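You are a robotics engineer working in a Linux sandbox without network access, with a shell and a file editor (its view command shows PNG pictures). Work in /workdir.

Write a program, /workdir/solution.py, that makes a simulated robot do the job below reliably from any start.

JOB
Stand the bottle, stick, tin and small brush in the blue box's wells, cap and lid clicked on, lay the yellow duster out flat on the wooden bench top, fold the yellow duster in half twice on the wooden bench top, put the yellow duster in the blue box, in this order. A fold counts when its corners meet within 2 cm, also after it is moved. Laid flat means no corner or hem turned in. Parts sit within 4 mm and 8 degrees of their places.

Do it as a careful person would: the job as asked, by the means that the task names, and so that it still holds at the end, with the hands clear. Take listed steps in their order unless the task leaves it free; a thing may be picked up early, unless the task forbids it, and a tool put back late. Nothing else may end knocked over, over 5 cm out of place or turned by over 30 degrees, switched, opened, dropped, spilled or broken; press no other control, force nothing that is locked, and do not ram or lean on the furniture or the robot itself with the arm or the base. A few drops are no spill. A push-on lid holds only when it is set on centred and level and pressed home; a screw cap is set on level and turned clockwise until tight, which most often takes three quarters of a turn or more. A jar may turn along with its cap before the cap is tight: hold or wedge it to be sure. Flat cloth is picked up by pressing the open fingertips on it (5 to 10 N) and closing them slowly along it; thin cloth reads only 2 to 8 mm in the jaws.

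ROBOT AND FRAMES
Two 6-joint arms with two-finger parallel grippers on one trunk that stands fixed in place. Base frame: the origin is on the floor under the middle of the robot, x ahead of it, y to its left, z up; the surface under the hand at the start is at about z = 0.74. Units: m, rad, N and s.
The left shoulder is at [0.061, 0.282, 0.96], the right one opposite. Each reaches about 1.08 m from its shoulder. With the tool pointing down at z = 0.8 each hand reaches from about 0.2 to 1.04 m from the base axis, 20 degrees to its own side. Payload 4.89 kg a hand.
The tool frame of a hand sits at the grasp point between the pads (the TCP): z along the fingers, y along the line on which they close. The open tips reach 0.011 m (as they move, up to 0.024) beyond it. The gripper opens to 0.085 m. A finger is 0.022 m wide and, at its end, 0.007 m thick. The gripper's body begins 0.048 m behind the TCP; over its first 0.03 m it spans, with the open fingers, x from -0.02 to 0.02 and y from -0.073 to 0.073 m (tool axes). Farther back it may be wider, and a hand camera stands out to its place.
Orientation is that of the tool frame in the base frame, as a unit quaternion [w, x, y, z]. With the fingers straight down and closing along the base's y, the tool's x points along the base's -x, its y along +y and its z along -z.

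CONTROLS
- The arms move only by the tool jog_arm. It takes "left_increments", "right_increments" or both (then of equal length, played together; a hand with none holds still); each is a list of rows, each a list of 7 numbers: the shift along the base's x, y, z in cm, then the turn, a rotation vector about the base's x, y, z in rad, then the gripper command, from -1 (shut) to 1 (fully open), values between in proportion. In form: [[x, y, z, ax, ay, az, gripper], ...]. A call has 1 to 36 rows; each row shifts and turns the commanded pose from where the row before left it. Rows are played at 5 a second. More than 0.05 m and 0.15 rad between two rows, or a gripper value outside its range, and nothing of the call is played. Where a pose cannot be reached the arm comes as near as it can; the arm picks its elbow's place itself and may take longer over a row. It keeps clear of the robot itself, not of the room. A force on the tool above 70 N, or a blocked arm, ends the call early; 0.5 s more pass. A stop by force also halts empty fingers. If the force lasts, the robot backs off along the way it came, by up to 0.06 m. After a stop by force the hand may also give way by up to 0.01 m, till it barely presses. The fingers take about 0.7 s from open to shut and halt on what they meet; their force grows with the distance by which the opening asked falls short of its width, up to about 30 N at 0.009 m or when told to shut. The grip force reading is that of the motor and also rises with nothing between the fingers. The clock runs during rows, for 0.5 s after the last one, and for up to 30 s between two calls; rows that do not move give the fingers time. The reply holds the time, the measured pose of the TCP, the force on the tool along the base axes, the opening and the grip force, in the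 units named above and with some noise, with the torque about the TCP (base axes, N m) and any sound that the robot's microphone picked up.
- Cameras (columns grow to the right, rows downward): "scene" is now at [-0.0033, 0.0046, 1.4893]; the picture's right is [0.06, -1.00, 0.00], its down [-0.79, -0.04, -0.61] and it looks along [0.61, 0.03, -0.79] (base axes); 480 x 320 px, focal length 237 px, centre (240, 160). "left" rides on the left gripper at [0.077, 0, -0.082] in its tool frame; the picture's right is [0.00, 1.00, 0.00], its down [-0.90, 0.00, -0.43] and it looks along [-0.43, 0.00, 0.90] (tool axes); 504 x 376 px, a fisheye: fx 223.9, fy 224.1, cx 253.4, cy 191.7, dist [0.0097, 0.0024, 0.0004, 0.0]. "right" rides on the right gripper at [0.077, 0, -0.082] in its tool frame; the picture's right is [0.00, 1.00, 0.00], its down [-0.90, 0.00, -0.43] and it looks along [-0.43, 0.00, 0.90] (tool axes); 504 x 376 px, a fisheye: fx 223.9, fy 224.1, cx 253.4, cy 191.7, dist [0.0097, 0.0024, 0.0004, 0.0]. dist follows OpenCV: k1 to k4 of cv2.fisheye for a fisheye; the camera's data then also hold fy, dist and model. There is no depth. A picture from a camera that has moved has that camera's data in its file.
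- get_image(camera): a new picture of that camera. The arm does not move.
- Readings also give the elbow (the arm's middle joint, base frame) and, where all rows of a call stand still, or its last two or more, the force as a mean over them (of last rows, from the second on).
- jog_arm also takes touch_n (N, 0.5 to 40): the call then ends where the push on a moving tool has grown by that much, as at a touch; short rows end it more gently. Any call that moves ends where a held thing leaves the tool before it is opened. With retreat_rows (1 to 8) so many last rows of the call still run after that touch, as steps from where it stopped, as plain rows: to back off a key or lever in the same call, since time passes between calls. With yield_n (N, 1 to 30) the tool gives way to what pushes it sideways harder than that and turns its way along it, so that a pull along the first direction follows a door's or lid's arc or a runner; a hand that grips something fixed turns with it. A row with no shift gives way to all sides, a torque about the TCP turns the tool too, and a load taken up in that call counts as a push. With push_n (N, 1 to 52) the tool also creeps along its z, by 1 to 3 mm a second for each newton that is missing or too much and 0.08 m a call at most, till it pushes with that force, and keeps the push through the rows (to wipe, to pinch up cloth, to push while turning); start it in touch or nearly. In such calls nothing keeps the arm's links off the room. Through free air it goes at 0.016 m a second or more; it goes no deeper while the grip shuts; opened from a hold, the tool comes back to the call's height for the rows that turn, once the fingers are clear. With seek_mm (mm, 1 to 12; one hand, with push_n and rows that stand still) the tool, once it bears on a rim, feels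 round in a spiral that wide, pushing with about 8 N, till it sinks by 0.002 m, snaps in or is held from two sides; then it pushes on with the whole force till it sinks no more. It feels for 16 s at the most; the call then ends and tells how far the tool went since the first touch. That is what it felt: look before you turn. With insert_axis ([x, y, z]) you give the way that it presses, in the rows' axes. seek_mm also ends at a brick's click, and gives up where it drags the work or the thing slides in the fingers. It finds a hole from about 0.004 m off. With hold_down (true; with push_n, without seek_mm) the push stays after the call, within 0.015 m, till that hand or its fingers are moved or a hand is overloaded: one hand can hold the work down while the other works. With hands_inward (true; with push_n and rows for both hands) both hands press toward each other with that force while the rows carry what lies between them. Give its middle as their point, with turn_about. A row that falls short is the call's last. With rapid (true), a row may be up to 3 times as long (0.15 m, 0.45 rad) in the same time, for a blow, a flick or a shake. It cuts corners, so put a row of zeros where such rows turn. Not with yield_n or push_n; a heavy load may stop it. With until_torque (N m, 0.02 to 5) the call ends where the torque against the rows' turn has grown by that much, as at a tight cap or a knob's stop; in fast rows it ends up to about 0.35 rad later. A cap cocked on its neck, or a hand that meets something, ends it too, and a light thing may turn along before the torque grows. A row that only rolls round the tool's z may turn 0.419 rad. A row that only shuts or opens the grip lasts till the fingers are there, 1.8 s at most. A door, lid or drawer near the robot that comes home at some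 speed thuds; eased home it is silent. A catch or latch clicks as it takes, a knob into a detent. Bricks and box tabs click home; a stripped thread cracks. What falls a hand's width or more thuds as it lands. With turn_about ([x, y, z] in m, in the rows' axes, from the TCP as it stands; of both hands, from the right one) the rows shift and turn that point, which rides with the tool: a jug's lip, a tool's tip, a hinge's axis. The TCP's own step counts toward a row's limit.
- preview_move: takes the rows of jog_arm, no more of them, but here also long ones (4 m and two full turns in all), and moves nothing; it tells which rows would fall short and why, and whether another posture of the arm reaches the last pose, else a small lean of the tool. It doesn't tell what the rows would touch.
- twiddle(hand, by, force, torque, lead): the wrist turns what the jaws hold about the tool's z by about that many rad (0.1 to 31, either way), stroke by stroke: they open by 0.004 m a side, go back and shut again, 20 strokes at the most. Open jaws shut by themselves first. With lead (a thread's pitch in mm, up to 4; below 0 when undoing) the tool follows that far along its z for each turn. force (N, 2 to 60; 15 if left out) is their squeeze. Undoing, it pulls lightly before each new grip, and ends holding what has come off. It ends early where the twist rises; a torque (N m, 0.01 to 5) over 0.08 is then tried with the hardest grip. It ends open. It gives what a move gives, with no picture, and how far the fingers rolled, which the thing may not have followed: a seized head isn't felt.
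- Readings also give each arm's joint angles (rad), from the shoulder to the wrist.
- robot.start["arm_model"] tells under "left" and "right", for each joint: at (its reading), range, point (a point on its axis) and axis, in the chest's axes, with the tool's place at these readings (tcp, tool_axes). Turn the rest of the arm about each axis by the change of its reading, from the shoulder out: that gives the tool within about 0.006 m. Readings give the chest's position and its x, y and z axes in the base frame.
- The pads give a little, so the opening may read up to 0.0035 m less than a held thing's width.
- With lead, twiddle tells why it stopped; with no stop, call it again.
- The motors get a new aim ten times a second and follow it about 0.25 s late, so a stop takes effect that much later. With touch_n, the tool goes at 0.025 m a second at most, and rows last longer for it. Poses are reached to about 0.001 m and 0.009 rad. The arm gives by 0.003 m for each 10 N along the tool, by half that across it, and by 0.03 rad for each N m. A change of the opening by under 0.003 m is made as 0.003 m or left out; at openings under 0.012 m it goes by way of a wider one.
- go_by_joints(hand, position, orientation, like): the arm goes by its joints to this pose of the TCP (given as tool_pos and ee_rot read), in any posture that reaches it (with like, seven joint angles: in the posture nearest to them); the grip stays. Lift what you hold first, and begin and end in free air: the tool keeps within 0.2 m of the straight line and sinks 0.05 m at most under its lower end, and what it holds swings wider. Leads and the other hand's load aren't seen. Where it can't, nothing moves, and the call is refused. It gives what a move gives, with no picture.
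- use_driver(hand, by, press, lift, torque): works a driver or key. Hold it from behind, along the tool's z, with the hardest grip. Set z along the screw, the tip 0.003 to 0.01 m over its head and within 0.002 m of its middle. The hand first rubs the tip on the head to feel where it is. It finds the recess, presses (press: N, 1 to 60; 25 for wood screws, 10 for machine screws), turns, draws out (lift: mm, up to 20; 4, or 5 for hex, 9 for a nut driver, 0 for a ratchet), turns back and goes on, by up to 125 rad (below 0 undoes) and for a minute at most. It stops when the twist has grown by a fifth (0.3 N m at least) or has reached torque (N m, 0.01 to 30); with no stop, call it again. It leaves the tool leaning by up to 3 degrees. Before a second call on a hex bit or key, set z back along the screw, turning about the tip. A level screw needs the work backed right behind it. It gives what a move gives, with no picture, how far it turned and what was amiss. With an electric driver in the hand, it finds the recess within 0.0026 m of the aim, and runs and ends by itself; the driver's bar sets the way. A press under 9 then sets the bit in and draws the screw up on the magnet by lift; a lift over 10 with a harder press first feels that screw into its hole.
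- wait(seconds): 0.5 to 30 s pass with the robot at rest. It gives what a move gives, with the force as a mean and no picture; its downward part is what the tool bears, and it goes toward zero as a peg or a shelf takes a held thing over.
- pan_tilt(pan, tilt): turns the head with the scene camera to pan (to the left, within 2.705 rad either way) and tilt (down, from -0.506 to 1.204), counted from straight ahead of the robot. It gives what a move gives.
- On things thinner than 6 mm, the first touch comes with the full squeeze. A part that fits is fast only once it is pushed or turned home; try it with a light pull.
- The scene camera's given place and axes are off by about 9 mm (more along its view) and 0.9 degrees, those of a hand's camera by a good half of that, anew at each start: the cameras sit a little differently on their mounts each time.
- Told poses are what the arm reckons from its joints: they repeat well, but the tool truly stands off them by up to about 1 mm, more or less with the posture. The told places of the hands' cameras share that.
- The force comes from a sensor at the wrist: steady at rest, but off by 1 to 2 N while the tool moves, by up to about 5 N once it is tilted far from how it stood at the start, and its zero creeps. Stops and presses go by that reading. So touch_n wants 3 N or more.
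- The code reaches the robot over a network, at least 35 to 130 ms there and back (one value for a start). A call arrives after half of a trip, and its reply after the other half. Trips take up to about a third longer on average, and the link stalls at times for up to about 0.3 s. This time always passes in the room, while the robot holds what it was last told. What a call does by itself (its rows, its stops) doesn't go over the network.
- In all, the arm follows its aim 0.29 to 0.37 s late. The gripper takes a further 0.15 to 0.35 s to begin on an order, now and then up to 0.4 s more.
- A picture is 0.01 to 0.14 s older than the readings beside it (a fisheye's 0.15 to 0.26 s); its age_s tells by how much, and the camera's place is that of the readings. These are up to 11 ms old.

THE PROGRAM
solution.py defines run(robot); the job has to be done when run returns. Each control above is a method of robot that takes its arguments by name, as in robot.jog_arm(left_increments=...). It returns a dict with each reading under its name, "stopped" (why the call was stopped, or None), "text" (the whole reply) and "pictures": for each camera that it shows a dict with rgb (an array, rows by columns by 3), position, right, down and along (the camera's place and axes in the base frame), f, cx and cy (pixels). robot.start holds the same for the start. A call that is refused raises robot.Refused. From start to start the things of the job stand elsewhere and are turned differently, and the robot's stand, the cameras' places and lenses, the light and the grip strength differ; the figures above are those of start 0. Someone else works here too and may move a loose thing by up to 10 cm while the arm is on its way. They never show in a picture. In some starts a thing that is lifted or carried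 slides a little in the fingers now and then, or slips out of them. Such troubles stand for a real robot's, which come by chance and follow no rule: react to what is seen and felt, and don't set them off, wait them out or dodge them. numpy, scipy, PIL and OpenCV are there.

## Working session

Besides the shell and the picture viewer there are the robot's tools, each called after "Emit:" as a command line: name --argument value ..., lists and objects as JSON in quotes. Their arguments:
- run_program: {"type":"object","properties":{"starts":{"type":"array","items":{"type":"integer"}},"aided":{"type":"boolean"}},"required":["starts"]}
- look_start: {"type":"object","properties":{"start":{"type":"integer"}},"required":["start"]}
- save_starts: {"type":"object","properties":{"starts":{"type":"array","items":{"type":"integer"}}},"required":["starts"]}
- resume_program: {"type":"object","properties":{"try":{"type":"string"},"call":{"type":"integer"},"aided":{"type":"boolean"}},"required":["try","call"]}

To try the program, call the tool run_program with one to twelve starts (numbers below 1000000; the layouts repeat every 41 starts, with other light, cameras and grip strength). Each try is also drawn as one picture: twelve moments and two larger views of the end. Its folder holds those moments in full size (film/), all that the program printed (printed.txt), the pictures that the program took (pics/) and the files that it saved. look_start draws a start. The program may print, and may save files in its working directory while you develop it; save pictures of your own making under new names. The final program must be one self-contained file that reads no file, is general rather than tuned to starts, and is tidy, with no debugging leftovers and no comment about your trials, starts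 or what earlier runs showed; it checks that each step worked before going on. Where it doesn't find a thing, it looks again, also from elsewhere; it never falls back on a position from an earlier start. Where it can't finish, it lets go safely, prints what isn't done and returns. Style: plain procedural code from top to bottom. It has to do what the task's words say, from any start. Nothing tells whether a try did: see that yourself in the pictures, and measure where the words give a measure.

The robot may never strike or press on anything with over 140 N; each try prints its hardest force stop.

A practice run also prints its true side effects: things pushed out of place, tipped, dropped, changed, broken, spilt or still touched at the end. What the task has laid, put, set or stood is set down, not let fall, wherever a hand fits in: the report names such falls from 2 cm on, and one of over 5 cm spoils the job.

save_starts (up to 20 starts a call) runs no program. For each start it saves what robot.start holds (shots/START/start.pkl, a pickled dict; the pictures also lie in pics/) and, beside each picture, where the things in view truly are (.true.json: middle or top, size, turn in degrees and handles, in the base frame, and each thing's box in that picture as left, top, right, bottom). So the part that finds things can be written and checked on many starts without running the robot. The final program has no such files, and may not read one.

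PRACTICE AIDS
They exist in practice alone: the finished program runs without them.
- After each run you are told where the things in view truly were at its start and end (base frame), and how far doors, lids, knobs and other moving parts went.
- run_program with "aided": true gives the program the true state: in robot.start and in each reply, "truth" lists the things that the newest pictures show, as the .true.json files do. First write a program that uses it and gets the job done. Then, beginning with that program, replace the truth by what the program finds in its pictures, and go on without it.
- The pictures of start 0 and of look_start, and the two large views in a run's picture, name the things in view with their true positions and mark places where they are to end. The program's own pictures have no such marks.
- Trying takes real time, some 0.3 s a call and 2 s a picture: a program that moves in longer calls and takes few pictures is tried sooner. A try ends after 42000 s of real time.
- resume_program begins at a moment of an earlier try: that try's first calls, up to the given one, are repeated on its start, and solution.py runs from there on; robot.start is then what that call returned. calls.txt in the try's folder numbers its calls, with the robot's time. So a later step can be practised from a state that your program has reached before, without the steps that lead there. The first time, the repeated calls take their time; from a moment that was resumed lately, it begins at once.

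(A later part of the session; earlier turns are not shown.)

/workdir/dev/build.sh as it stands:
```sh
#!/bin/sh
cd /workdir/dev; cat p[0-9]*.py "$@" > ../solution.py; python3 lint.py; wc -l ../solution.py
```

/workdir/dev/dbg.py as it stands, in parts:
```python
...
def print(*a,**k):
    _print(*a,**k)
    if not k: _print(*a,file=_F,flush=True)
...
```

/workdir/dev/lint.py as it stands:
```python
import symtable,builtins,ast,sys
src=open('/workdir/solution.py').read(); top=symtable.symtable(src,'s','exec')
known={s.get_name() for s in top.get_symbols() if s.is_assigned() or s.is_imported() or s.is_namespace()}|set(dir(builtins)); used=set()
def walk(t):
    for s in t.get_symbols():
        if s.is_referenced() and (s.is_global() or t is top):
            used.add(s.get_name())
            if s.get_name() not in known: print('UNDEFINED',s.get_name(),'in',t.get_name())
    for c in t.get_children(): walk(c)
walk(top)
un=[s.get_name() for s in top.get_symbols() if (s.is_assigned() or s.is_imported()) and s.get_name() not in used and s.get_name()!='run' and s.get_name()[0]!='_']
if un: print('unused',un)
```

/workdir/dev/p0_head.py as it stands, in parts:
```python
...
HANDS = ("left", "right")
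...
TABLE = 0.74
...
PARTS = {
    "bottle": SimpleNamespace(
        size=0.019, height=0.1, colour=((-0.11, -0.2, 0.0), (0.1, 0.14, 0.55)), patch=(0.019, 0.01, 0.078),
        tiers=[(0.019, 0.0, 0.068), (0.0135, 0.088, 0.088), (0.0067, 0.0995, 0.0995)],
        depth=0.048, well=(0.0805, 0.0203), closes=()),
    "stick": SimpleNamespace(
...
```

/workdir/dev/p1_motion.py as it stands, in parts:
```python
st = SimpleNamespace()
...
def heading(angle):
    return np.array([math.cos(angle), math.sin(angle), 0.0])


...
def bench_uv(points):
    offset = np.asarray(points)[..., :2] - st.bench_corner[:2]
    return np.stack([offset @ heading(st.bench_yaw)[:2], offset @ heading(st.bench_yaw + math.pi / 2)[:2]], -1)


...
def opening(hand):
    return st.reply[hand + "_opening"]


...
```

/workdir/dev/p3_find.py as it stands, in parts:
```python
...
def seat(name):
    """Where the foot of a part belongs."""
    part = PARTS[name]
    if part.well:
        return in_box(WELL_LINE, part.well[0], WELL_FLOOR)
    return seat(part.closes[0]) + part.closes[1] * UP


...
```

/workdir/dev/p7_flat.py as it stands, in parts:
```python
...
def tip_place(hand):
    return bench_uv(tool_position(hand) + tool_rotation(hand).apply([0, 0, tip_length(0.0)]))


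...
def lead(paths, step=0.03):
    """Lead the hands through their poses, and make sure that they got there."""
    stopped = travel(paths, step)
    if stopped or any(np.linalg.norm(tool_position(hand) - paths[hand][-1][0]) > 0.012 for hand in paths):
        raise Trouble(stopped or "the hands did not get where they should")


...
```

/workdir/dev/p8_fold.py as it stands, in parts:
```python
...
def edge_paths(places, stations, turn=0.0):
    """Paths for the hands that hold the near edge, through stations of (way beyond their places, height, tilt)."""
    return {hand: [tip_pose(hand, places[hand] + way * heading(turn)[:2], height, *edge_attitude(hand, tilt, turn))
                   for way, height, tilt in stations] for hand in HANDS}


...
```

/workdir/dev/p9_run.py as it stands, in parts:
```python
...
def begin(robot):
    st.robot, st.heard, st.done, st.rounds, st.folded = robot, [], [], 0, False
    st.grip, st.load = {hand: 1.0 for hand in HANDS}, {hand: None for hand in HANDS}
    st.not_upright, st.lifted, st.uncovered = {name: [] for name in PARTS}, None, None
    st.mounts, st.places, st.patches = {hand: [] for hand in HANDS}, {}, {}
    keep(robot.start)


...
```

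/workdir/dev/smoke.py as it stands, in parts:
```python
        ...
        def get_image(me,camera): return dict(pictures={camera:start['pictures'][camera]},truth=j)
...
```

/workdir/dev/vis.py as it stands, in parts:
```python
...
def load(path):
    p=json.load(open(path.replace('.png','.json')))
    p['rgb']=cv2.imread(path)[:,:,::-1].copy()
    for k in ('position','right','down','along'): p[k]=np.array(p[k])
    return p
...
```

View /workdir/runs/064_start68/film.png

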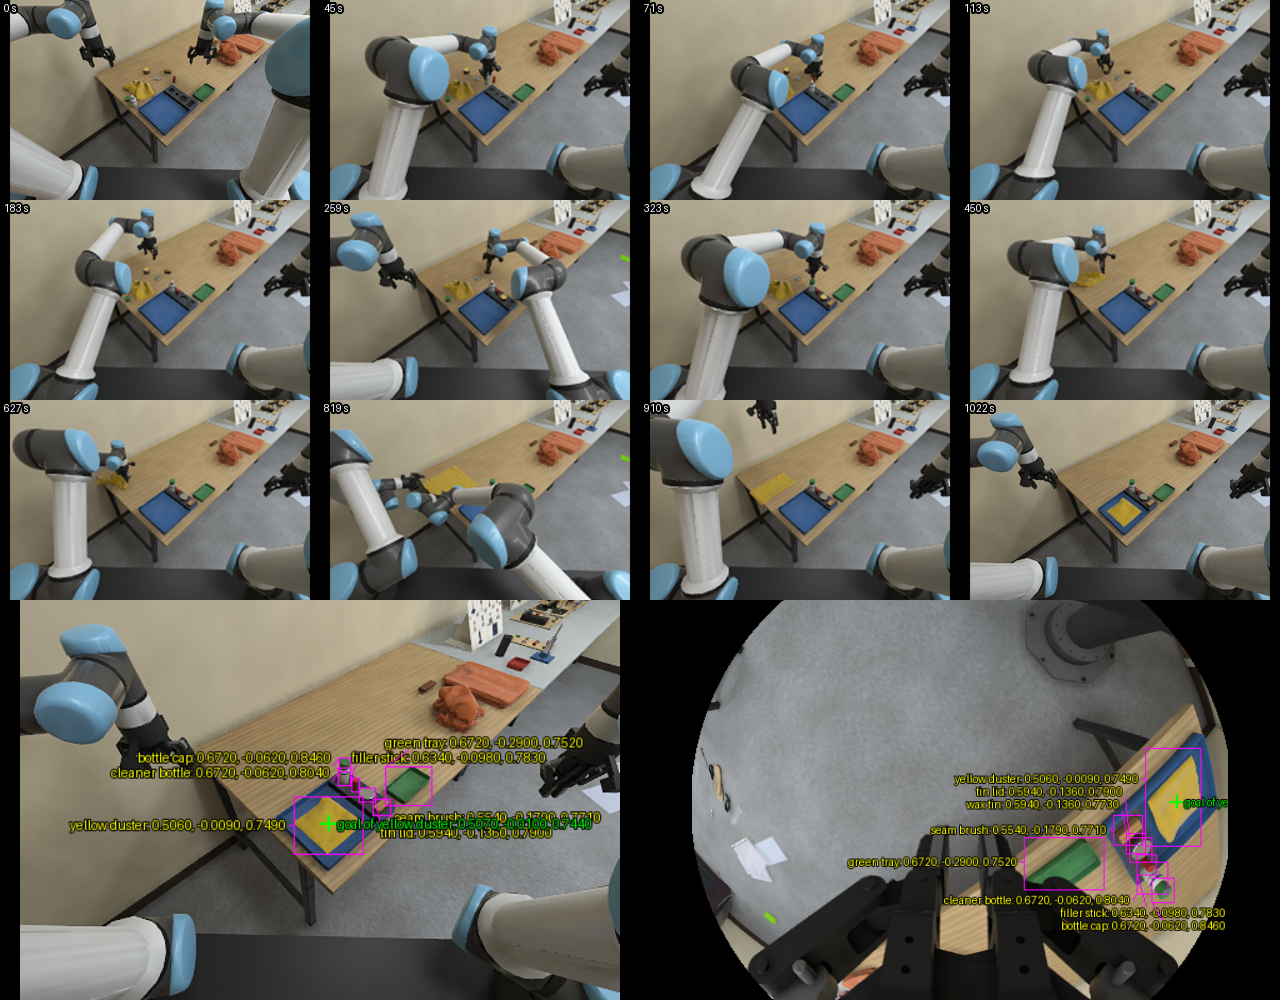

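```bash
cd /workdir; ls -la dev/cache; ls dev | tr '\n' ' '; cat dev/ulib.py; cat dev/ucall.py; sed -n '150,490p' runs/064_start68/calls.txt | awk '{print $1,$2,$4}' | grep -v jog_arm | tr '\n' ';'
```

```text
total 24
drwxr-xr-x 2 agent agent 4096 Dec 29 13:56 .
drwxr-xr-x 9 agent agent 4096 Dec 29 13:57 ..
-rw-r--r-- 1 agent agent  326 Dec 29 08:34 stage_056_start47.pkl
-rw-r--r-- 1 agent agent  326 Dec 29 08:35 stage_056_start55.pkl
-rw-r--r-- 1 agent agent  326 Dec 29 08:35 stage_062_start61.pkl
-rw-r--r-- 1 agent agent  326 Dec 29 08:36 stage_062_start66.pkl
acall.py base.py build.sh c1.py c10.py c11.py c12.py c13.py c14.py c15.py c16.py c17.py c18.py c19.py c2.py c20.py c21.py c22.py c23.py c24.py c25.py c26.py c3.py c4.py c5.py c6.py c7.py c8.py c9.py cache d1.py data.py dbg.py dbg_close.py dbg_cloth.py dbg_parts.py dbg_prev.py dbg_res.py dbg_res54.py dbg_skip.py dbg_top.py dbg_v.py dbg_var.py e1.py e2.py e70.py e71.py ed.py lib.py lint.py mont.py old_p0_048.py old_p7_048.py old_p7_v1.txt old_p8_048.py p0_head.py p1_motion.py p2_vision.py p3_find.py p4_hands.py p5_parts.py p6_cloth.py p7_flat.py p8_fold.py p9_run.py raw.py show.py smoke.py t1.py t10.py t11.py t12.py t13.py t14.py t15.py t16.py t17.py t18.py t19.py t2.py t20.py t21.py t22.py t23.py t24.py t25.py t26.py t27.py t28.py t29.py t3.py t30.py t31.py t32.py t33.py t34.py t35.py t36.py t37.py t38.py t39.py t4.py t40.py t41.py t42.py t43.py t44.py t45.py t46.py t47.py t48.py t49.py t5.py t50.py t51.py t52.py t53.py t54.py t55.py t56.py t57.py t6.py t7.py t8.py t9.py tab.py tab2.py tmp.py top.py ucall.py uflat.py ulib.py um.py ushow.py ustage.py v051 v054 v055 v056 v062 v064 vis.py x1.py x2.py zp.py # loader for unaided runs (pics + json only)
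from lib import *
import json,os
class NoRobot:
    def __init__(s,start): s.start=start
def uload(run,survey_too=True):
    s=int(run.split('start')[1]); S=start(s); begin(NoRobot(S)); first_look(); st.rounds=1
    rel={}
    for h in HANDS:
        p=S['pictures'][h]; R=tool_rotation(h).as_matrix(); A=np.array([p['right'],p['down'],p['along']]).T
        rel[h]=(R.T@(np.array(p['position'])-tool_position(h)),R.T@A)
    E=[]
    for f in sorted(glob.glob(f'/workdir/runs/{run}/pics/*.png'),key=lambda f:int(os.path.basename(f).split('_')[0])):
        n,h=os.path.basename(f)[:-4].split('_')
        if n=='000' or h not in HANDS: continue
        p=json.load(open(f[:-4]+'.json')); p['rgb']=cv2.imread(f)[...,::-1].copy()
        R=Rotation.from_matrix(np.array([p['right'],p['down'],p['along']]).T@rel[h][1].T).as_matrix()
        E.append(dict(n=int(n),hand=h,pic=p,rot=R,pos=np.array(p['position'])-R@rel[h][0]))
    for e in E[:4]: st.mounts[e['hand']].append(find_mount(make_view(e['pic'],np.zeros(3),np.eye(3),np.zeros(6))))
    if survey_too:
        V=[uview(e) for e in E[:4]]; find_bench(V,st.bench_corner,st.bench_yaw,0.06); locate_box(V)
    return {e['n']:e for e in E}
def uview(e):
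    h=e['hand']; x,y,z,w=Rotation.from_matrix(e['rot']).as_quat()
    st.reply={h+'_tool_pos':e['pos'],h+'_ee_rot':[w,x,y,z],h+'_opening':0.0}
    return add_tints(hand_view(h,e['pic']),bench_points(0.015))
def truth(s):
    j=json.load(open(f'/workdir/shots/{s}/pics/000_scene.true.json')); j=j if isinstance(j,list) else j.get('things',j)
    return {t['name']:t for t in j}
# ucall.py RUN pic : call number and time of that picture; prints st constants for a resume
from ulib import *
r=sys.argv[1]; E=uload(r); k=sorted(E).index(int(sys.argv[2]))
print([l for l in open(f'/workdir/runs/{r}/calls.txt') if 'get_image' in l][k])
open('dbg_res.py','w').write('''
def _resume(robot):
    begin(robot); st.rounds=1; st.done=list(PARTS)
    st.bench_corner,st.bench_yaw,st.box,st.box_yaw=np.array(%r),%r,np.array(%r),%r
    st.mounts={h:[(np.array(m),q) for m,q in v]*5 for h,v in %r.items()}
    st.places={name:(seat(name),st.box_yaw) for name in st.done}
'''%(st.bench_corner.tolist(),float(st.bench_yaw),st.box.tolist(),float(st.box_yaw),{h:[(m.tolist(),q) for m,q in v] for h,v in st.mounts.items()}))
155 284.1 get_image;159 292.1 get_image;162 294.6 get_image;171 307.2 get_image;189 334.2 get_image;192 339.0 get_image;195 341.4 get_image;203 353.6 get_image;219 395.3 get_image;222 399.8 get_image;232 434.1 get_image;245 475.3 get_image;258 505.3 get_image;273 542.0 get_image;286 572.4 get_image;295 598.7 get_image;309 647.0 get_image;322 676.6 get_image;331 698.3 get_image;333 699.4 get_image;341 715.2 get_image;349 729.9 get_image;362 764.3 get_image;364 765.4 get_image;372 781.0 get_image;380 795.1 get_image;388 808.9 get_image;396 833.2 get_image;398 834.3 get_image;402 847.1 get_image;404 848.1 get_image;407 851.6 get_image;409 852.6 get_image;417 870.5 get_image;430 897.0 get_image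;438 911.1 get_image;446 937.2 get_image;448 938.3 get_image;451 940.9 get_image;453 942.0 get_image;461 959.8 get_image;464 963.7 get_image;472 977.1 get_image;485 1018.1 get_image;
```

```bash
cd /workdir/dev; cat > t58.py <<'EOF'
import numpy as np, itertools
C={68:[[0.51,0.096,0.748],[0.51,0.097,0.749],[0.464,0.012,0.745],[0.504,0.098,0.749]],
69:[[0.506,0.096,0.747],[0.509,0.098,0.747],[0.505,0.097,0.745],[0.504,0.098,0.746]],
70:[[0.477,0.06,0.747],[0.477,0.058,0.748],[0.47,0.057,0.748],[0.475,0.06,0.748]],
71:[[0.438,0.023,0.747],[0.439,0.024,0.746],[0.44,0.025,0.745],[0.441,0.018,0.757]],
72:[[0.437,0.025,0.755],[0.438,0.024,0.746],[0.431,0.024,0.747],[0.436,0.028,0.745]],
73:[[0.48,0.058,0.745],[0.48,0.058,0.746],[0.474,0.055,0.745],[0.462,0.053,0.748]],
74:[[0.509,0.089,0.755],[0.506,0.09,0.746],[0.502,0.091,0.746],[0.507,0.09,0.746]],
75:[[0.509,0.092,0.746],[0.51,0.094,0.746],[0.515,0.09,0.749],[0.509,0.095,0.745]],
76:[[0.503,0.097,0.745],[0.513,0.092,0.758],[0.506,0.099,0.748],[0.506,0.096,0.746]],
77:[[0.436,0.024,0.747],[0.442,0.023,0.745],[0.435,0.023,0.745],[0.438,0.023,0.746]],
78:[[0.512,0.096,0.75],[0.509,0.097,0.747],[0.506,0.098,0.746],[0.508,0.098,0.745]],
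79:[[0.44,0.024,0.745],[0.438,0.025,0.75],[0.44,0.025,0.75],[0.433,0.024,0.745]]}
for s,c in C.items(): print(s,round(1000*max(np.linalg.norm(np.subtract(a,b)) for a,b in itertools.combinations(c,2)),1),end='; ')
EOF
python3 t58.py; echo; python3 - <<'EOF'
import json
for s in (25,):
    j=json.load(open(f'/workdir/shots/{s}/pics/000_scene.true.json')); j=j if isinstance(j,list) else j.get('things',j)
    for t in j: print({k:v for k,v in t.items() if k in('name','middle','top','yaw','size')})
EOF
cat p1_motion.py
```

```text
68 96.7; 69 5.1; 70 7.7; 71 13.9; 72 10.5; 73 18.9; 74 11.6; 75 8.8; 76 17.1; 77 7.0; 78 7.5; 79 8.7; 
{'name': 'cleaner bottle', 'size': [0.038, 0.038, 0.1], 'yaw': 173.0}
{'name': 'filler stick', 'size': [0.021, 0.021, 0.058], 'yaw': -3.0}
{'name': 'wax tin', 'size': [0.048, 0.048, 0.038], 'yaw': 6.0}
{'name': 'seam brush', 'size': [0.055, 0.027, 0.034], 'yaw': -50.0}
{'name': 'bottle cap', 'size': [0.034, 0.034, 0.027], 'yaw': -136.0}
{'name': 'tin lid', 'size': [0.05, 0.05, 0.011], 'yaw': 122.0}
{'name': 'yellow duster'}
{'name': 'wooden bench top', 'top': [1.07, 0.185, 0.74], 'size': [1.48, 0.78], 'yaw': 0.0}
{'name': 'blue box', 'top': [0.466, -0.05, 0.744], 'size': [0.224, 0.226], 'yaw': 0.0}
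{'name': 'green tray', 'size': [0.16, 0.085, 0.024], 'yaw': 0.0}
{'name': 'care kit box', 'size': [0.31, 0.235, 0.032], 'yaw': 0.0}
st = SimpleNamespace()


class Trouble(Exception):
    """A step that did not work."""


# ---------------------------------------------------------------- geometry

def wrap(angle, period=2 * math.pi):
    return (angle + period / 2) % period - period / 2


def heading(angle):
    return np.array([math.cos(angle), math.sin(angle), 0.0])


def bearing(vector):
    return math.atan2(vector[1], vector[0])


def unit(vector):
    return vector / np.linalg.norm(vector)


def at_height(point, z):
    return np.array([point[0], point[1], z])


def flat_distance(a, b):
    return math.hypot(a[0] - b[0], a[1] - b[1])


def attitude(yaw, lean=NO_LEAN):
    """Tool pointing down, camera on the side opposite to yaw, fingers then leant along lean."""
    return (Rotation.from_rotvec([lean[1], -lean[0], 0.0])
            * Rotation.from_euler("yz", [math.pi, yaw]))


def yaw_and_lean(rotation):
    z = rotation.as_matrix()[:, 2]
    lean = z[:2] * math.atan2(math.hypot(z[0], z[1]), -z[2]) / max(math.hypot(z[0], z[1]), 1e-9)
    upright = Rotation.from_rotvec([-lean[1], lean[0], 0.0]) * rotation
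    return bearing(-upright.as_matrix()[:, 0]), lean


def tip_length(opening):
    """How far the fingertips reach beyond the TCP at this opening."""
    return math.sqrt(0.0571 ** 2 - (opening / 2 - 0.005) ** 2) - 0.0328


def on_bench(u, v, z=TABLE):
    """A point u from the bench's near end and v from its front edge towards the wall."""
    return at_height(st.bench_corner + u * heading(st.bench_yaw) + v * heading(st.bench_yaw + math.pi / 2), z)


def bench_uv(points):
    offset = np.asarray(points)[..., :2] - st.bench_corner[:2]
    return np.stack([offset @ heading(st.bench_yaw)[:2], offset @ heading(st.bench_yaw + math.pi / 2)[:2]], -1)


# ---------------------------------------------------------------- the arms' shape and reach

def shoulder(hand):
    return np.array([0.06, 0.42 * SIDE[hand], 0.96])


def arm_heading(hand, wrist):
    d = wrist - shoulder(hand)
    return bearing(d) + SIDE[hand] * math.asin(min(1.0, 0.133 / math.hypot(d[0], d[1])))


def arm_shape(hand, position, rotation):
    """Stretch of the arm, roll of its last joint and balls (x, y, z, radius) that cover its links."""
    axes = rotation.as_matrix()
    z = axes[:, 2]
    wrist = position - 0.242 * z
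    angle = arm_heading(hand, wrist)
    ahead, across = heading(angle), heading(angle + math.pi / 2)
    outward = SIDE[hand] * across
    link = np.cross(z, across)
    link /= np.linalg.norm(link)
    inner = wrist - 0.1 * link
    r, h = (inner - shoulder(hand)) @ ahead, inner[2] - 0.96
    stretch = math.hypot(r, h)
    roll = math.atan2(np.cross(link, axes[:, 0]) @ z, -axes[:, 0] @ link)
    rise = math.atan2(h, r) + math.acos(min(1.0, (0.425 ** 2 + stretch ** 2 - 0.392 ** 2) / (0.85 * stretch)))
    elbow = shoulder(hand) + 0.425 * (math.cos(rise) * ahead + math.sin(rise) * UP)
    outer = inner + 0.127 * outward
    balls = [[*(elbow + (outer - elbow) * s), 0.05] for s in (0.25, 0.5, 0.75)]
    balls += [[*elbow, 0.075], [*(elbow - 0.138 * outward), 0.075], [*outer, 0.06],
              [*(inner + 0.06 * outward), 0.045], [*inner, 0.05], [*(inner - 0.02 * link), 0.05],
              [*wrist, 0.05], [*(position - 0.17 * z), 0.042], [*(position - 0.11 * z), 0.042],
              [*(position + axes @ CAMERA_AT), 0.028]]
    return stretch, roll, np.array(balls)


def wall_gap(balls):
    return float(np.min(BENCH_WIDTH - bench_uv(balls)[:, 1] - balls[:, 3]))


def can_reach(hand, position, yaw, lean=NO_LEAN):
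    stretch, roll, balls = arm_shape(hand, position, attitude(yaw, lean))
    over_bench = bench_uv(balls)[:, 0] + balls[:, 3] > -0.008
    return (0.2 < stretch < LONGEST_STRETCH and abs(roll) < 2.95 and wall_gap(balls) > 0.012
            and np.all((balls[:, 2] - balls[:, 3])[over_bench] > TABLE + 0.008))


def least_lean(hand, position, yaw, lean=NO_LEAN, most=1.05):
    """The lean nearest to the wished one with which the hand gets there, or None."""
    out = heading(bearing(position - shoulder(hand)))[:2]
    to_wall = heading(st.bench_yaw + math.pi / 2)[:2]
    for amount in np.arange(0.0, most, 0.05):
        for way in (out, (out + to_wall) / np.linalg.norm(out + to_wall), to_wall):
            if can_reach(hand, position, yaw, lean + amount * way):
                return lean + amount * way
    return None


# ---------------------------------------------------------------- moving

def keep(reply):
    st.reply = reply
    st.heard += [line for line in reply["text"].splitlines() if line.startswith("heard")]
    return reply


def tool_position(hand):
    return np.array(st.reply[hand + "_tool_pos"])


def tool_rotation(hand):
    w, x, y, z = st.reply[hand + "_ee_rot"]
    return Rotation.from_quat([x, y, z, w])


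def tool_yaw(hand):
    return yaw_and_lean(tool_rotation(hand))[0]


def opening(hand):
    return st.reply[hand + "_opening"]


def grip_command(width):
    return float(np.clip(2 * width / FULL_OPEN - 1, -1, 1))


def still_rows(hand, count):
    return [[0.0] * 6 + [st.grip[hand]]] * count


def play(rows, **options):
    """Play rows for one or both hands, in calls of at most 36; returns why they stopped, or None."""
    for first in range(0, len(next(iter(rows.values()))), 36):
        part = {hand: [[float(x) for x in row] for row in rows[hand][first:first + 36]] for hand in rows}
        try:
            reply = keep(st.robot.jog_arm(**{hand + "_increments": part[hand] for hand in part}, **options))
        except st.robot.Refused as refusal:
            raise Trouble(str(refusal)) from refusal
        for hand in part:
            st.grip[hand] = part[hand][-1][6]
        if reply["stopped"]:
            if "left the tool" in reply["stopped"] and any(row[6] == -1 for hand in part for row in part[hand]):
                raise Trouble("it slipped out of the fingers")
            return reply["stopped"]
    return None


def unwound(hand, position, yaw):
    """The yaw, counted so that the way to it does not cross the last joint's stop."""
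    middle = arm_heading(hand, position)
    return middle + wrap(yaw - middle)


def path_rows(paths, step):
    """Rows that lead the hands together through their lists of (position, yaw, lean)."""
    rows, now = {hand: [] for hand in paths}, {}
    for hand in paths:
        yaw, lean = yaw_and_lean(tool_rotation(hand))
        now[hand] = np.r_[tool_position(hand), unwound(hand, tool_position(hand), yaw), lean]
    for poses in zip(*paths.values()):
        goal = {hand: np.r_[p, unwound(hand, p, yaw), lean] for hand, (p, yaw, lean) in zip(paths, poses)}
        count = math.ceil(max(max(np.linalg.norm(way[:3]) / step, (abs(way[3]) + np.linalg.norm(way[4:])) / 0.145, 1)
                              for way in (goal[hand] - now[hand] for hand in paths)))
        for hand in paths:
            way = np.linspace(now[hand], goal[hand], count + 1)
            for a, b in zip(way, way[1:]):
                turn = attitude(b[3], b[4:]) * attitude(a[3], a[4:]).inv()
                rows[hand].append(np.r_[100 * (b - a)[:3], turn.as_rotvec(), st.grip[hand]].tolist())
        now = goal
    return rows


def travel(paths, step=0.045, rest=0, **options):
    rows = path_rows(paths, step)
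    return play({hand: rows[hand] + still_rows(hand, rest) for hand in rows}, **options)


def pose(hand, position, yaw, lean=NO_LEAN):
    """A pose at this place that the hand can take, leaning no more than it must."""
    found = least_lean(hand, position, yaw, lean)
    if found is None:
        raise Trouble("the %s hand cannot reach %s" % (hand, np.round(position, 2)))
    return position, yaw, found


def shift(hand, by, step=0.045, rest=0, **options):
    return travel({hand: [(tool_position(hand) + by, *yaw_and_lean(tool_rotation(hand)))]}, step, rest, **options)


def set_jaws(hands, width, count=1):
    goal = grip_command(width)
    play({hand: [[0.0] * 6 + [g] for g in np.linspace(st.grip[hand], goal, count + 1)[1:]] for hand in hands})
```

View /workdir/runs/062_start66/film.png

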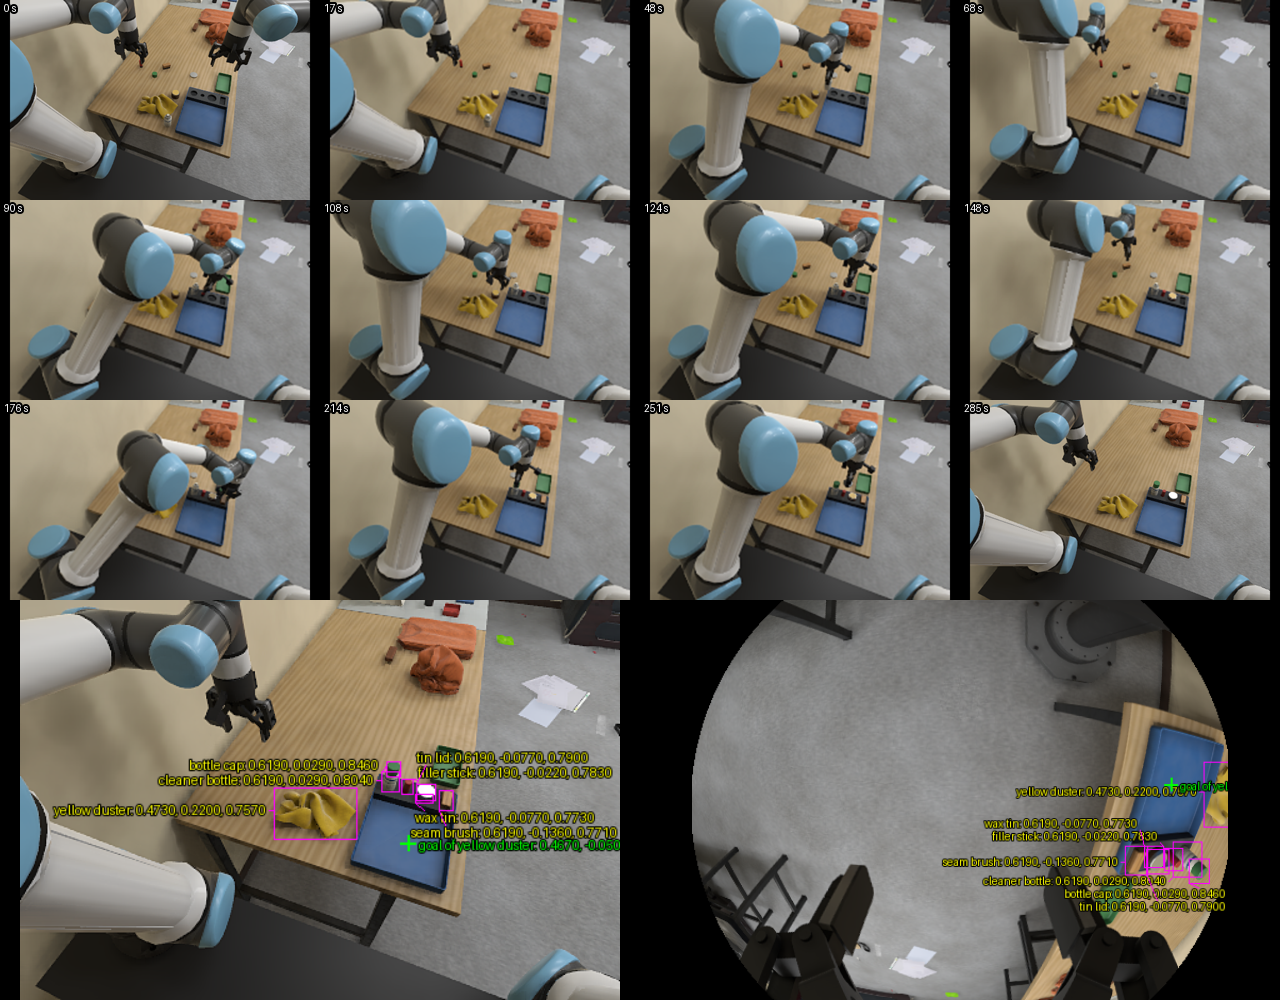

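```bash
cd /workdir/dev; cat > probe.py <<'EOF'
import pickle, numpy as np
def run(robot):
    out = [robot.start] + [robot.get_image(camera=c) for c in ("left", "right", "scene")]
    pickle.dump(out, open("probe.pkl", "wb"))
    for r in out[::-1]:
        d = [t for t in r.get("truth", []) if "duster" in t["name"]]
        if d:
            print({k: v for k, v in d[0].items() if "corner" in k or "open" in k})
            break
EOF
cp probe.py ../solution.py
```

```text
(no output)
```

Emit:
resume_program --try "064_start68" --call 398 --aided true

```text
start 68: the program ran to its end; ended at 835 s after 3 calls; force stops 0; side effects: duster is still touched; picture: runs/065_start68/film.png
truly, at the start (base frame, m): cleaner bottle middle [0.552, 0.184, 0.79], turned -45.0 degrees; filler stick middle [0.783, -0.085, 0.769], turned 5.0 degrees; wax tin middle [0.888, 0.131, 0.759], turned -74.0 degrees; seam brush middle [0.89, -0.04, 0.757], turned 79.0 degrees; bottle cap middle [0.599, 0.234, 0.753], turned -142.0 degrees; tin lid middle [0.823, 0.041, 0.745], turned -63.0 degrees; yellow duster middle [0.702, 0.175, 0.757], its own corners [[0.724, 0.231, 0.75], [0.797, 0.217, 0.744], [0.629, 0.116, 0.741], [0.605, 0.178, 0.741]], 27% lying open; wooden bench top top [1.1, -0.272, 0.74], turned -45.0 degrees; blue box top [0.507, -0.012, 0.744], turned -45.0 degrees; green tray middle [0.672, -0.29, 0.752], turned -45.0 degrees; care kit box middle [0.534, -0.039, 0.756], turned -45.0 degrees
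truly, at the end (base frame, m): cleaner bottle middle [0.675, -0.063, 0.804], turned 15.0 degrees; filler stick middle [0.637, -0.099, 0.783], turned 95.0 degrees; bottle cap middle [0.675, -0.063, 0.846], turned -66.0 degrees; yellow duster middle [0.742, 0.259, 0.747], its own corners [[0.57, 0.219, 0.741], [0.606, 0.177, 0.789], [0.824, 0.393, 0.789], [0.785, 0.351, 0.743]], 52% lying open; wooden bench top top [1.1, -0.272, 0.74], turned -45.0 degrees; care kit box middle [0.537, -0.039, 0.756], turned -45.0 degrees
{'corners': [[0.685, 0.095, 0.741], [0.907, 0.316, 0.741], [0.824, 0.393, 0.789], [0.57, 0.219, 0.741]], 'own_corners': [[0.57, 0.219, 0.741], [0.606, 0.177, 0.789], [0.824, 0.393, 0.789], [0.785, 0.351, 0.743]], 'lies_open': 0.52}
```

```bash
cd /workdir/runs; d=$(ls -d 065* 066* 2>/dev/null | tail -1); echo $d; ls $d $d/pics | head -60
```

```text
065_start68
065_start68:
calls.txt
film
film.png
pics
printed.txt
probe.pkl
solution.py

065_start68/pics:
448_right.json
448_right.png
449_left.json
449_left.png
450_right.json
450_right.png
451_scene.json
451_scene.png
```

Emit:
resume_program --try "064_start68" --call 404 --aided true

```text
start 68: the program ran to its end; ended at 848 s after 3 calls; force stops 0; side effects: duster is still touched; picture: runs/066_start68/film.png
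truly, at the start (base frame, m): cleaner bottle middle [0.552, 0.184, 0.79], turned -45.0 degrees; filler stick middle [0.783, -0.085, 0.769], turned 5.0 degrees; wax tin middle [0.888, 0.131, 0.759], turned -74.0 degrees; seam brush middle [0.89, -0.04, 0.757], turned 79.0 degrees; bottle cap middle [0.599, 0.234, 0.753], turned -142.0 degrees; tin lid middle [0.823, 0.041, 0.745], turned -63.0 degrees; yellow duster middle [0.702, 0.175, 0.757], its own corners [[0.724, 0.231, 0.75], [0.797, 0.217, 0.744], [0.629, 0.116, 0.741], [0.605, 0.178, 0.741]], 27% lying open; wooden bench top top [1.1, -0.272, 0.74], turned -45.0 degrees; blue box top [0.507, -0.012, 0.744], turned -45.0 degrees; green tray middle [0.672, -0.29, 0.752], turned -45.0 degrees; care kit box middle [0.534, -0.039, 0.756], turned -45.0 degrees
truly, at the end (base frame, m): cleaner bottle middle [0.675, -0.063, 0.804], turned 15.0 degrees; filler stick middle [0.637, -0.099, 0.783], turned 95.0 degrees; bottle cap middle [0.675, -0.063, 0.846], turned -66.0 degrees; yellow duster middle [0.741, 0.261, 0.746], its own corners [[0.566, 0.221, 0.741], [0.607, 0.178, 0.79], [0.823, 0.394, 0.79], [0.778, 0.436, 0.741]], 55% lying open; wooden bench top top [1.1, -0.272, 0.74], turned -45.0 degrees; care kit box middle [0.537, -0.039, 0.756], turned -45.0 degrees
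{'corners': [[0.683, 0.096, 0.741], [0.905, 0.317, 0.741], [0.778, 0.436, 0.741], [0.566, 0.221, 0.741]], 'own_corners': [[0.566, 0.221, 0.741], [0.607, 0.178, 0.79], [0.823, 0.394, 0.79], [0.778, 0.436, 0.741]], 'lies_open': 0.55}
```

```bash
cd /workdir/runs; rm -f /tmp/m.png; python3 - <<'EOF'
import cv2,glob,numpy as np
rows=[np.hstack([cv2.imread(sorted(glob.glob(f'{d}/pics/*{h}.png'))[-1]) for h in('left','right')]) for d in sorted(glob.glob('06[56]_start68'))]
cv2.imwrite('/tmp/m.png',np.vstack(rows))
EOF
```

```text
(no output)
```

View /tmp/m.png

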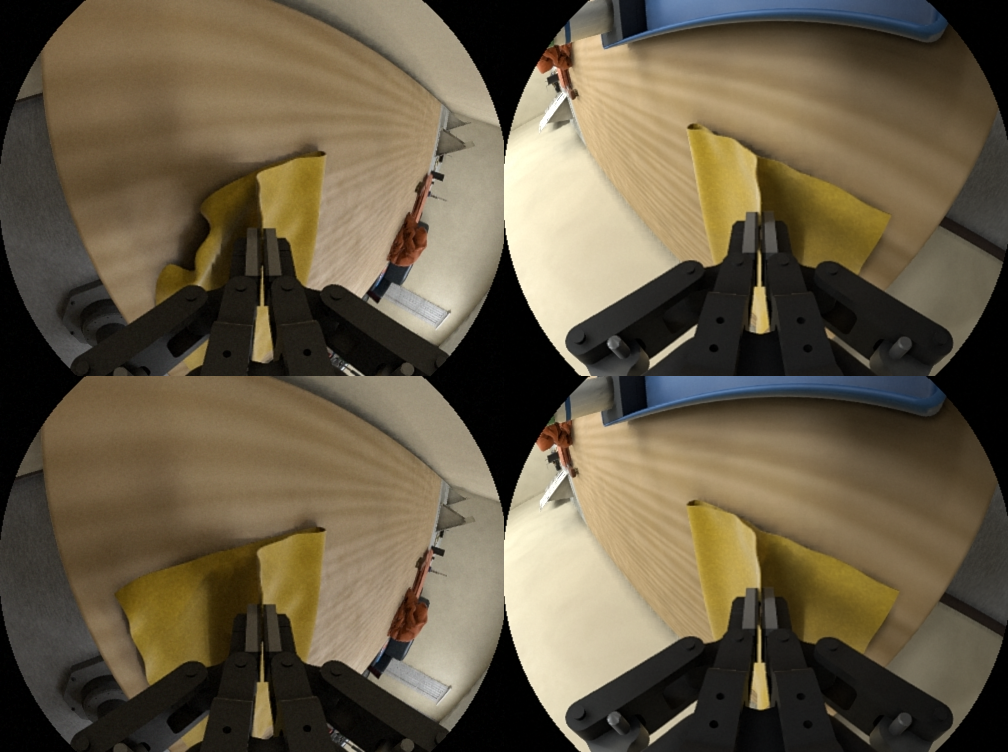

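Emit:
resume_program --try "064_start68" --call 417 --aided true

```text
start 68: the program ran to its end; ended at 871 s after 3 calls; force stops 0; side effects: none; picture: runs/067_start68/film.png
truly, at the start (base frame, m): cleaner bottle middle [0.552, 0.184, 0.79], turned -45.0 degrees; filler stick middle [0.783, -0.085, 0.769], turned 5.0 degrees; wax tin middle [0.888, 0.131, 0.759], turned -74.0 degrees; seam brush middle [0.89, -0.04, 0.757], turned 79.0 degrees; bottle cap middle [0.599, 0.234, 0.753], turned -142.0 degrees; tin lid middle [0.823, 0.041, 0.745], turned -63.0 degrees; yellow duster middle [0.702, 0.175, 0.757], its own corners [[0.724, 0.231, 0.75], [0.797, 0.217, 0.744], [0.629, 0.116, 0.741], [0.605, 0.178, 0.741]], 27% lying open; wooden bench top top [1.1, -0.272, 0.74], turned -45.0 degrees; blue box top [0.507, -0.012, 0.744], turned -45.0 degrees; green tray middle [0.672, -0.29, 0.752], turned -45.0 degrees; care kit box middle [0.534, -0.039, 0.756], turned -45.0 degrees
truly, at the end (base frame, m): cleaner bottle middle [0.675, -0.063, 0.804], turned 15.0 degrees; filler stick middle [0.637, -0.099, 0.783], turned 95.0 degrees; wax tin middle [0.597, -0.137, 0.773], turned 85.0 degrees; seam brush middle [0.557, -0.18, 0.771], turned -45.0 degrees; bottle cap middle [0.675, -0.063, 0.846], turned -66.0 degrees; tin lid middle [0.597, -0.137, 0.79], turned -3.0 degrees; yellow duster middle [0.726, 0.277, 0.742], its own corners [[0.566, 0.221, 0.741], [0.564, 0.219, 0.741], [0.783, 0.438, 0.745], [0.78, 0.439, 0.741]], 50% lying open; wooden bench top top [1.1, -0.272, 0.74], turned -45.0 degrees; blue box top [0.51, -0.012, 0.744], turned -45.0 degrees; green tray middle [0.672, -0.29, 0.752], turned -45.0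 degrees
{'corners': [[0.672, 0.108, 0.741], [0.893, 0.331, 0.741], [0.78, 0.439, 0.741], [0.564, 0.219, 0.741]], 'own_corners': [[0.566, 0.221, 0.741], [0.564, 0.219, 0.741], [0.783, 0.438, 0.745], [0.78, 0.439, 0.741]], 'lies_open': 0.5}
```

Emit:
resume_program --try "064_start68" --call 438 --aided true

```text
start 68: the program ran to its end; ended at 911 s after 3 calls; force stops 0; side effects: none; picture: runs/068_start68/film.png
truly, at the start (base frame, m): cleaner bottle middle [0.552, 0.184, 0.79], turned -45.0 degrees; filler stick middle [0.783, -0.085, 0.769], turned 5.0 degrees; wax tin middle [0.888, 0.131, 0.759], turned -74.0 degrees; seam brush middle [0.89, -0.04, 0.757], turned 79.0 degrees; bottle cap middle [0.599, 0.234, 0.753], turned -142.0 degrees; tin lid middle [0.823, 0.041, 0.745], turned -63.0 degrees; yellow duster middle [0.702, 0.175, 0.757], its own corners [[0.724, 0.231, 0.75], [0.797, 0.217, 0.744], [0.629, 0.116, 0.741], [0.605, 0.178, 0.741]], 27% lying open; wooden bench top top [1.1, -0.272, 0.74], turned -45.0 degrees; blue box top [0.507, -0.012, 0.744], turned -45.0 degrees; green tray middle [0.672, -0.29, 0.752], turned -45.0 degrees; care kit box middle [0.534, -0.039, 0.756], turned -45.0 degrees
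truly, at the end (base frame, m): cleaner bottle middle [0.675, -0.063, 0.804], turned 15.0 degrees; filler stick middle [0.637, -0.099, 0.783], turned 95.0 degrees; wax tin middle [0.597, -0.137, 0.773], turned 85.0 degrees; seam brush middle [0.557, -0.18, 0.771], turned -45.0 degrees; bottle cap middle [0.675, -0.063, 0.846], turned -66.0 degrees; tin lid middle [0.597, -0.137, 0.79], turned -3.0 degrees; yellow duster middle [0.725, 0.217, 0.742], its own corners [[0.673, 0.379, 0.734], [0.672, 0.381, 0.734], [0.884, 0.152, 0.744], [0.889, 0.156, 0.741]], 51% lying open; wooden bench top top [1.1, -0.272, 0.74], turned -45.0 degrees; blue box top [0.51, -0.012, 0.744], turned -45.0 degrees; green tray middle [0.672, -0.29, 0.752], turned -45.0 degrees
{'corners': [[0.775, 0.047, 0.741], [0.889, 0.156, 0.741], [0.672, 0.381, 0.734], [0.561, 0.271, 0.728]], 'own_corners': [[0.673, 0.379, 0.734], [0.672, 0.381, 0.734], [0.884, 0.152, 0.744], [0.889, 0.156, 0.741]], 'lies_open': 0.51}
```

Emit:
resume_program --try "064_start68" --call 448 --aided true

```text
start 68: the program ran to its end; ended at 939 s after 3 calls; force stops 0; side effects: duster is still touched; picture: runs/069_start68/film.png
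truly, at the start (base frame, m): cleaner bottle middle [0.552, 0.184, 0.79], turned -45.0 degrees; filler stick middle [0.783, -0.085, 0.769], turned 5.0 degrees; wax tin middle [0.888, 0.131, 0.759], turned -74.0 degrees; seam brush middle [0.89, -0.04, 0.757], turned 79.0 degrees; bottle cap middle [0.599, 0.234, 0.753], turned -142.0 degrees; tin lid middle [0.823, 0.041, 0.745], turned -63.0 degrees; yellow duster middle [0.702, 0.175, 0.757], its own corners [[0.724, 0.231, 0.75], [0.797, 0.217, 0.744], [0.629, 0.116, 0.741], [0.605, 0.178, 0.741]], 27% lying open; wooden bench top top [1.1, -0.272, 0.74], turned -45.0 degrees; blue box top [0.507, -0.012, 0.744], turned -45.0 degrees; green tray middle [0.672, -0.29, 0.752], turned -45.0 degrees; care kit box middle [0.534, -0.039, 0.756], turned -45.0 degrees
truly, at the end (base frame, m): cleaner bottle middle [0.675, -0.063, 0.804], turned 15.0 degrees; yellow duster middle [0.722, 0.226, 0.75], its own corners [[0.739, 0.31, 0.79], [0.738, 0.311, 0.792], [0.737, 0.317, 0.741], [0.711, 0.337, 0.746]], 25% lying open; wooden bench top top [1.1, -0.272, 0.74], turned -45.0 degrees; care kit box middle [0.537, -0.039, 0.756], turned -45.0 degrees
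{'corners': [[0.717, 0.116, 0.755], [0.827, 0.226, 0.742], [0.711, 0.337, 0.746], [0.607, 0.233, 0.741]], 'own_corners': [[0.739, 0.31, 0.79], [0.738, 0.311, 0.792], [0.737, 0.317, 0.741], [0.711, 0.337, 0.746]], 'lies_open': 0.25}
```

Emit:
resume_program --try "064_start68" --call 461 --aided true

```text
start 68: the program ran to its end; ended at 960 s after 3 calls; force stops 0; side effects: none; picture: runs/070_start68/film.png
truly, at the start (base frame, m): cleaner bottle middle [0.552, 0.184, 0.79], turned -45.0 degrees; filler stick middle [0.783, -0.085, 0.769], turned 5.0 degrees; wax tin middle [0.888, 0.131, 0.759], turned -74.0 degrees; seam brush middle [0.89, -0.04, 0.757], turned 79.0 degrees; bottle cap middle [0.599, 0.234, 0.753], turned -142.0 degrees; tin lid middle [0.823, 0.041, 0.745], turned -63.0 degrees; yellow duster middle [0.702, 0.175, 0.757], its own corners [[0.724, 0.231, 0.75], [0.797, 0.217, 0.744], [0.629, 0.116, 0.741], [0.605, 0.178, 0.741]], 27% lying open; wooden bench top top [1.1, -0.272, 0.74], turned -45.0 degrees; blue box top [0.507, -0.012, 0.744], turned -45.0 degrees; green tray middle [0.672, -0.29, 0.752], turned -45.0 degrees; care kit box middle [0.534, -0.039, 0.756], turned -45.0 degrees
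truly, at the end (base frame, m): cleaner bottle middle [0.675, -0.063, 0.804], turned 15.0 degrees; filler stick middle [0.637, -0.099, 0.783], turned 95.0 degrees; wax tin middle [0.597, -0.137, 0.773], turned 85.0 degrees; seam brush middle [0.557, -0.18, 0.771], turned -45.0 degrees; bottle cap middle [0.675, -0.063, 0.846], turned -66.0 degrees; tin lid middle [0.597, -0.137, 0.79], turned -3.0 degrees; yellow duster middle [0.712, 0.237, 0.744], its own corners [[0.714, 0.341, 0.745], [0.713, 0.342, 0.746], [0.736, 0.319, 0.741], [0.709, 0.343, 0.746]], 25% lying open; wooden bench top top [1.1, -0.272, 0.74], turned -45.0 degrees; blue box top [0.51, -0.012, 0.744], turned -45.0 degrees; care kit box middle [0.537, -0.039, 0.756], turned -45.0 degrees; green tray middle [0.672, -0.29, 0.752], turned -45.0 degrees
{'corners': [[0.708, 0.122, 0.744], [0.821, 0.229, 0.751], [0.709, 0.343, 0.746], [0.602, 0.24, 0.742]], 'own_corners': [[0.714, 0.341, 0.745], [0.713, 0.342, 0.746], [0.736, 0.319, 0.741], [0.709, 0.343, 0.746]], 'lies_open': 0.25}
```

```bash
cd /workdir/runs; rm -f /tmp/m.png; python3 - <<'EOF'
import cv2,glob,numpy as np
def im(d,h,box,k=2): 
    a=cv2.imread(sorted(glob.glob(f'{d}_start68/pics/*{h}.png'))[-1]); x,y=box
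    return cv2.resize(np.clip(a[y:y+200,x:x+250]*1.3,0,255).astype(np.uint8),None,fx=k,fy=k,interpolation=cv2.INTER_CUBIC)
cv2.imwrite('/tmp/m.png',np.vstack([np.hstack([im('067','left',(130,60)),im('068','left',(130,60))]),np.hstack([im('069','left',(90,110)),im('070','left',(130,60))])]))
EOF
```

```text
(no output)
```

View /tmp/m.png

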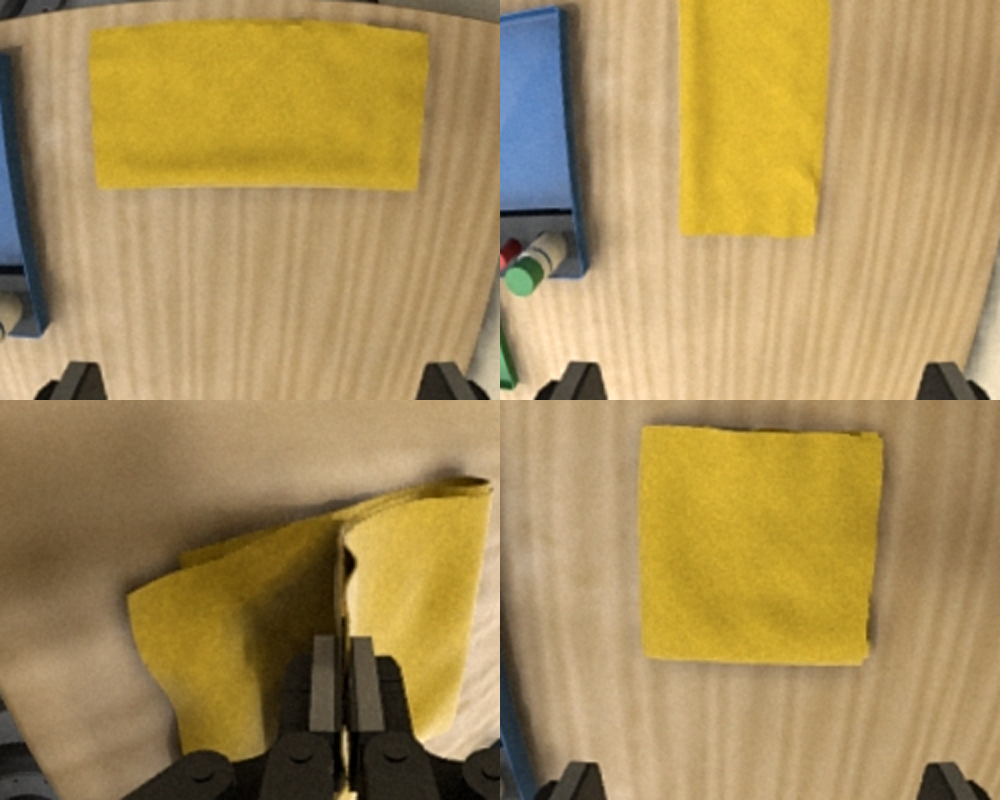

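```bash
cd /workdir/dev; sed -n '438,448p' ../runs/064_start68/calls.txt | tr '\n' ';'; echo; python3 - <<'EOF'
# drapes per fold in the unaided runs, from the call pattern: image, +2 image pairs
import glob,re,collections
cnt=collections.Counter()
for d in sorted(glob.glob('/workdir/runs/056*')+glob.glob('/workdir/runs/062*')+glob.glob('/workdir/runs/064*')):
    I=[int(l.split()[0]) for l in open(d+'/calls.txt') if 'get_image' in l and int(l.split()[0])>170]
    D=''.join({2:'p',3:'l',4:'a',8:'F'}.get(b-a,'.') for a,b in zip(I,I[1:]))
    f=[m.group(0).count('a')+1 for m in re.finditer(r'p(ap)*lp',D)]
    print(d[-2:],f,end='; '); cnt.update(f)
print(cnt)
EOF
cat > x3.py <<'EOF'


def _setup(robot):
    begin(robot); st.rounds = 1; st.done = list(PARTS)
    st.bench_yaw = st.box_yaw = -math.pi / 4
    st.bench_corner = np.array([1.1, -0.272, TABLE]) - 0.75 * heading(st.bench_yaw) - 0.4 * heading(math.pi / 4)
    st.box = np.array([0.537, -0.039, TABLE]); st.places = {name: (seat(name), st.box_yaw) for name in st.done}
    st.grip = {hand: -1.0 for hand in HANDS}


def _say(robot, tag):
    robot.get_image(camera="scene"); r = robot.get_image(camera="left")
    for t in r["truth"]:
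        if "duster" in t["name"]:
            print(tag, [[int(round(1000 * x)) for x in (*bench_uv(np.array(c)), c[2] - TABLE)] for c in t["own_corners"]])


def run(robot):
    _setup(robot)
    starts = {hand: tip_place(hand) for hand in HANDS}
    print({h: np.round(starts[h], 3) for h in HANDS}, opening("left"), opening("right"))
    for part in PIECES:
        lead(edge_paths(starts, part), 0.022); _say(robot, part[-1])
EOF
echo 'PIECES = (DRAPE[:3], DRAPE[3:4], DRAPE[4:5], DRAPE[5:6], DRAPE[6:])' > x3v.py; ./build.sh x3.py x3v.py
```

```text
438 911.1 s get_image;439 916.5 s jog_arm;440 920.2 s jog_arm;441 922.5 s jog_arm;442 925.1 s jog_arm;443 933.1 s jog_arm;444 936.2 s jog_arm;445 937.2 s jog_arm;446 937.2 s get_image;447 938.2 s jog_arm;448 938.3 s get_image;
44 [3, 1]; 45 [1, 1]; 46 [1, 1]; 47 []; 48 [1, 1]; 49 [1, 1]; 50 [1, 1]; 51 [1, 1]; 52 [1, 1, 1]; 53 [1, 1]; 54 [1, 1, 1]; 55 []; 56 [2, 1]; 57 [1, 1]; 58 [1, 2]; 59 [3, 1]; 60 [1, 1, 1, 1, 1]; 61 []; 62 [1, 1]; 63 [1, 1]; 64 [1, 1]; 65 [1, 1]; 66 []; 67 [1, 1]; 68 [2, 1]; 69 [1, 1]; 70 [1, 1]; 71 [1, 1]; 72 [1, 1, 1, 1, 3, 1]; 73 [1, 1]; 74 [3, 1]; 75 [1, 1]; 76 [1, 1]; 77 [1, 1]; 78 [1, 1]; 79 [1, 1, 1, 1]; Counter({1: 68, 3: 4, 2: 3})
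1996 ../solution.py
```

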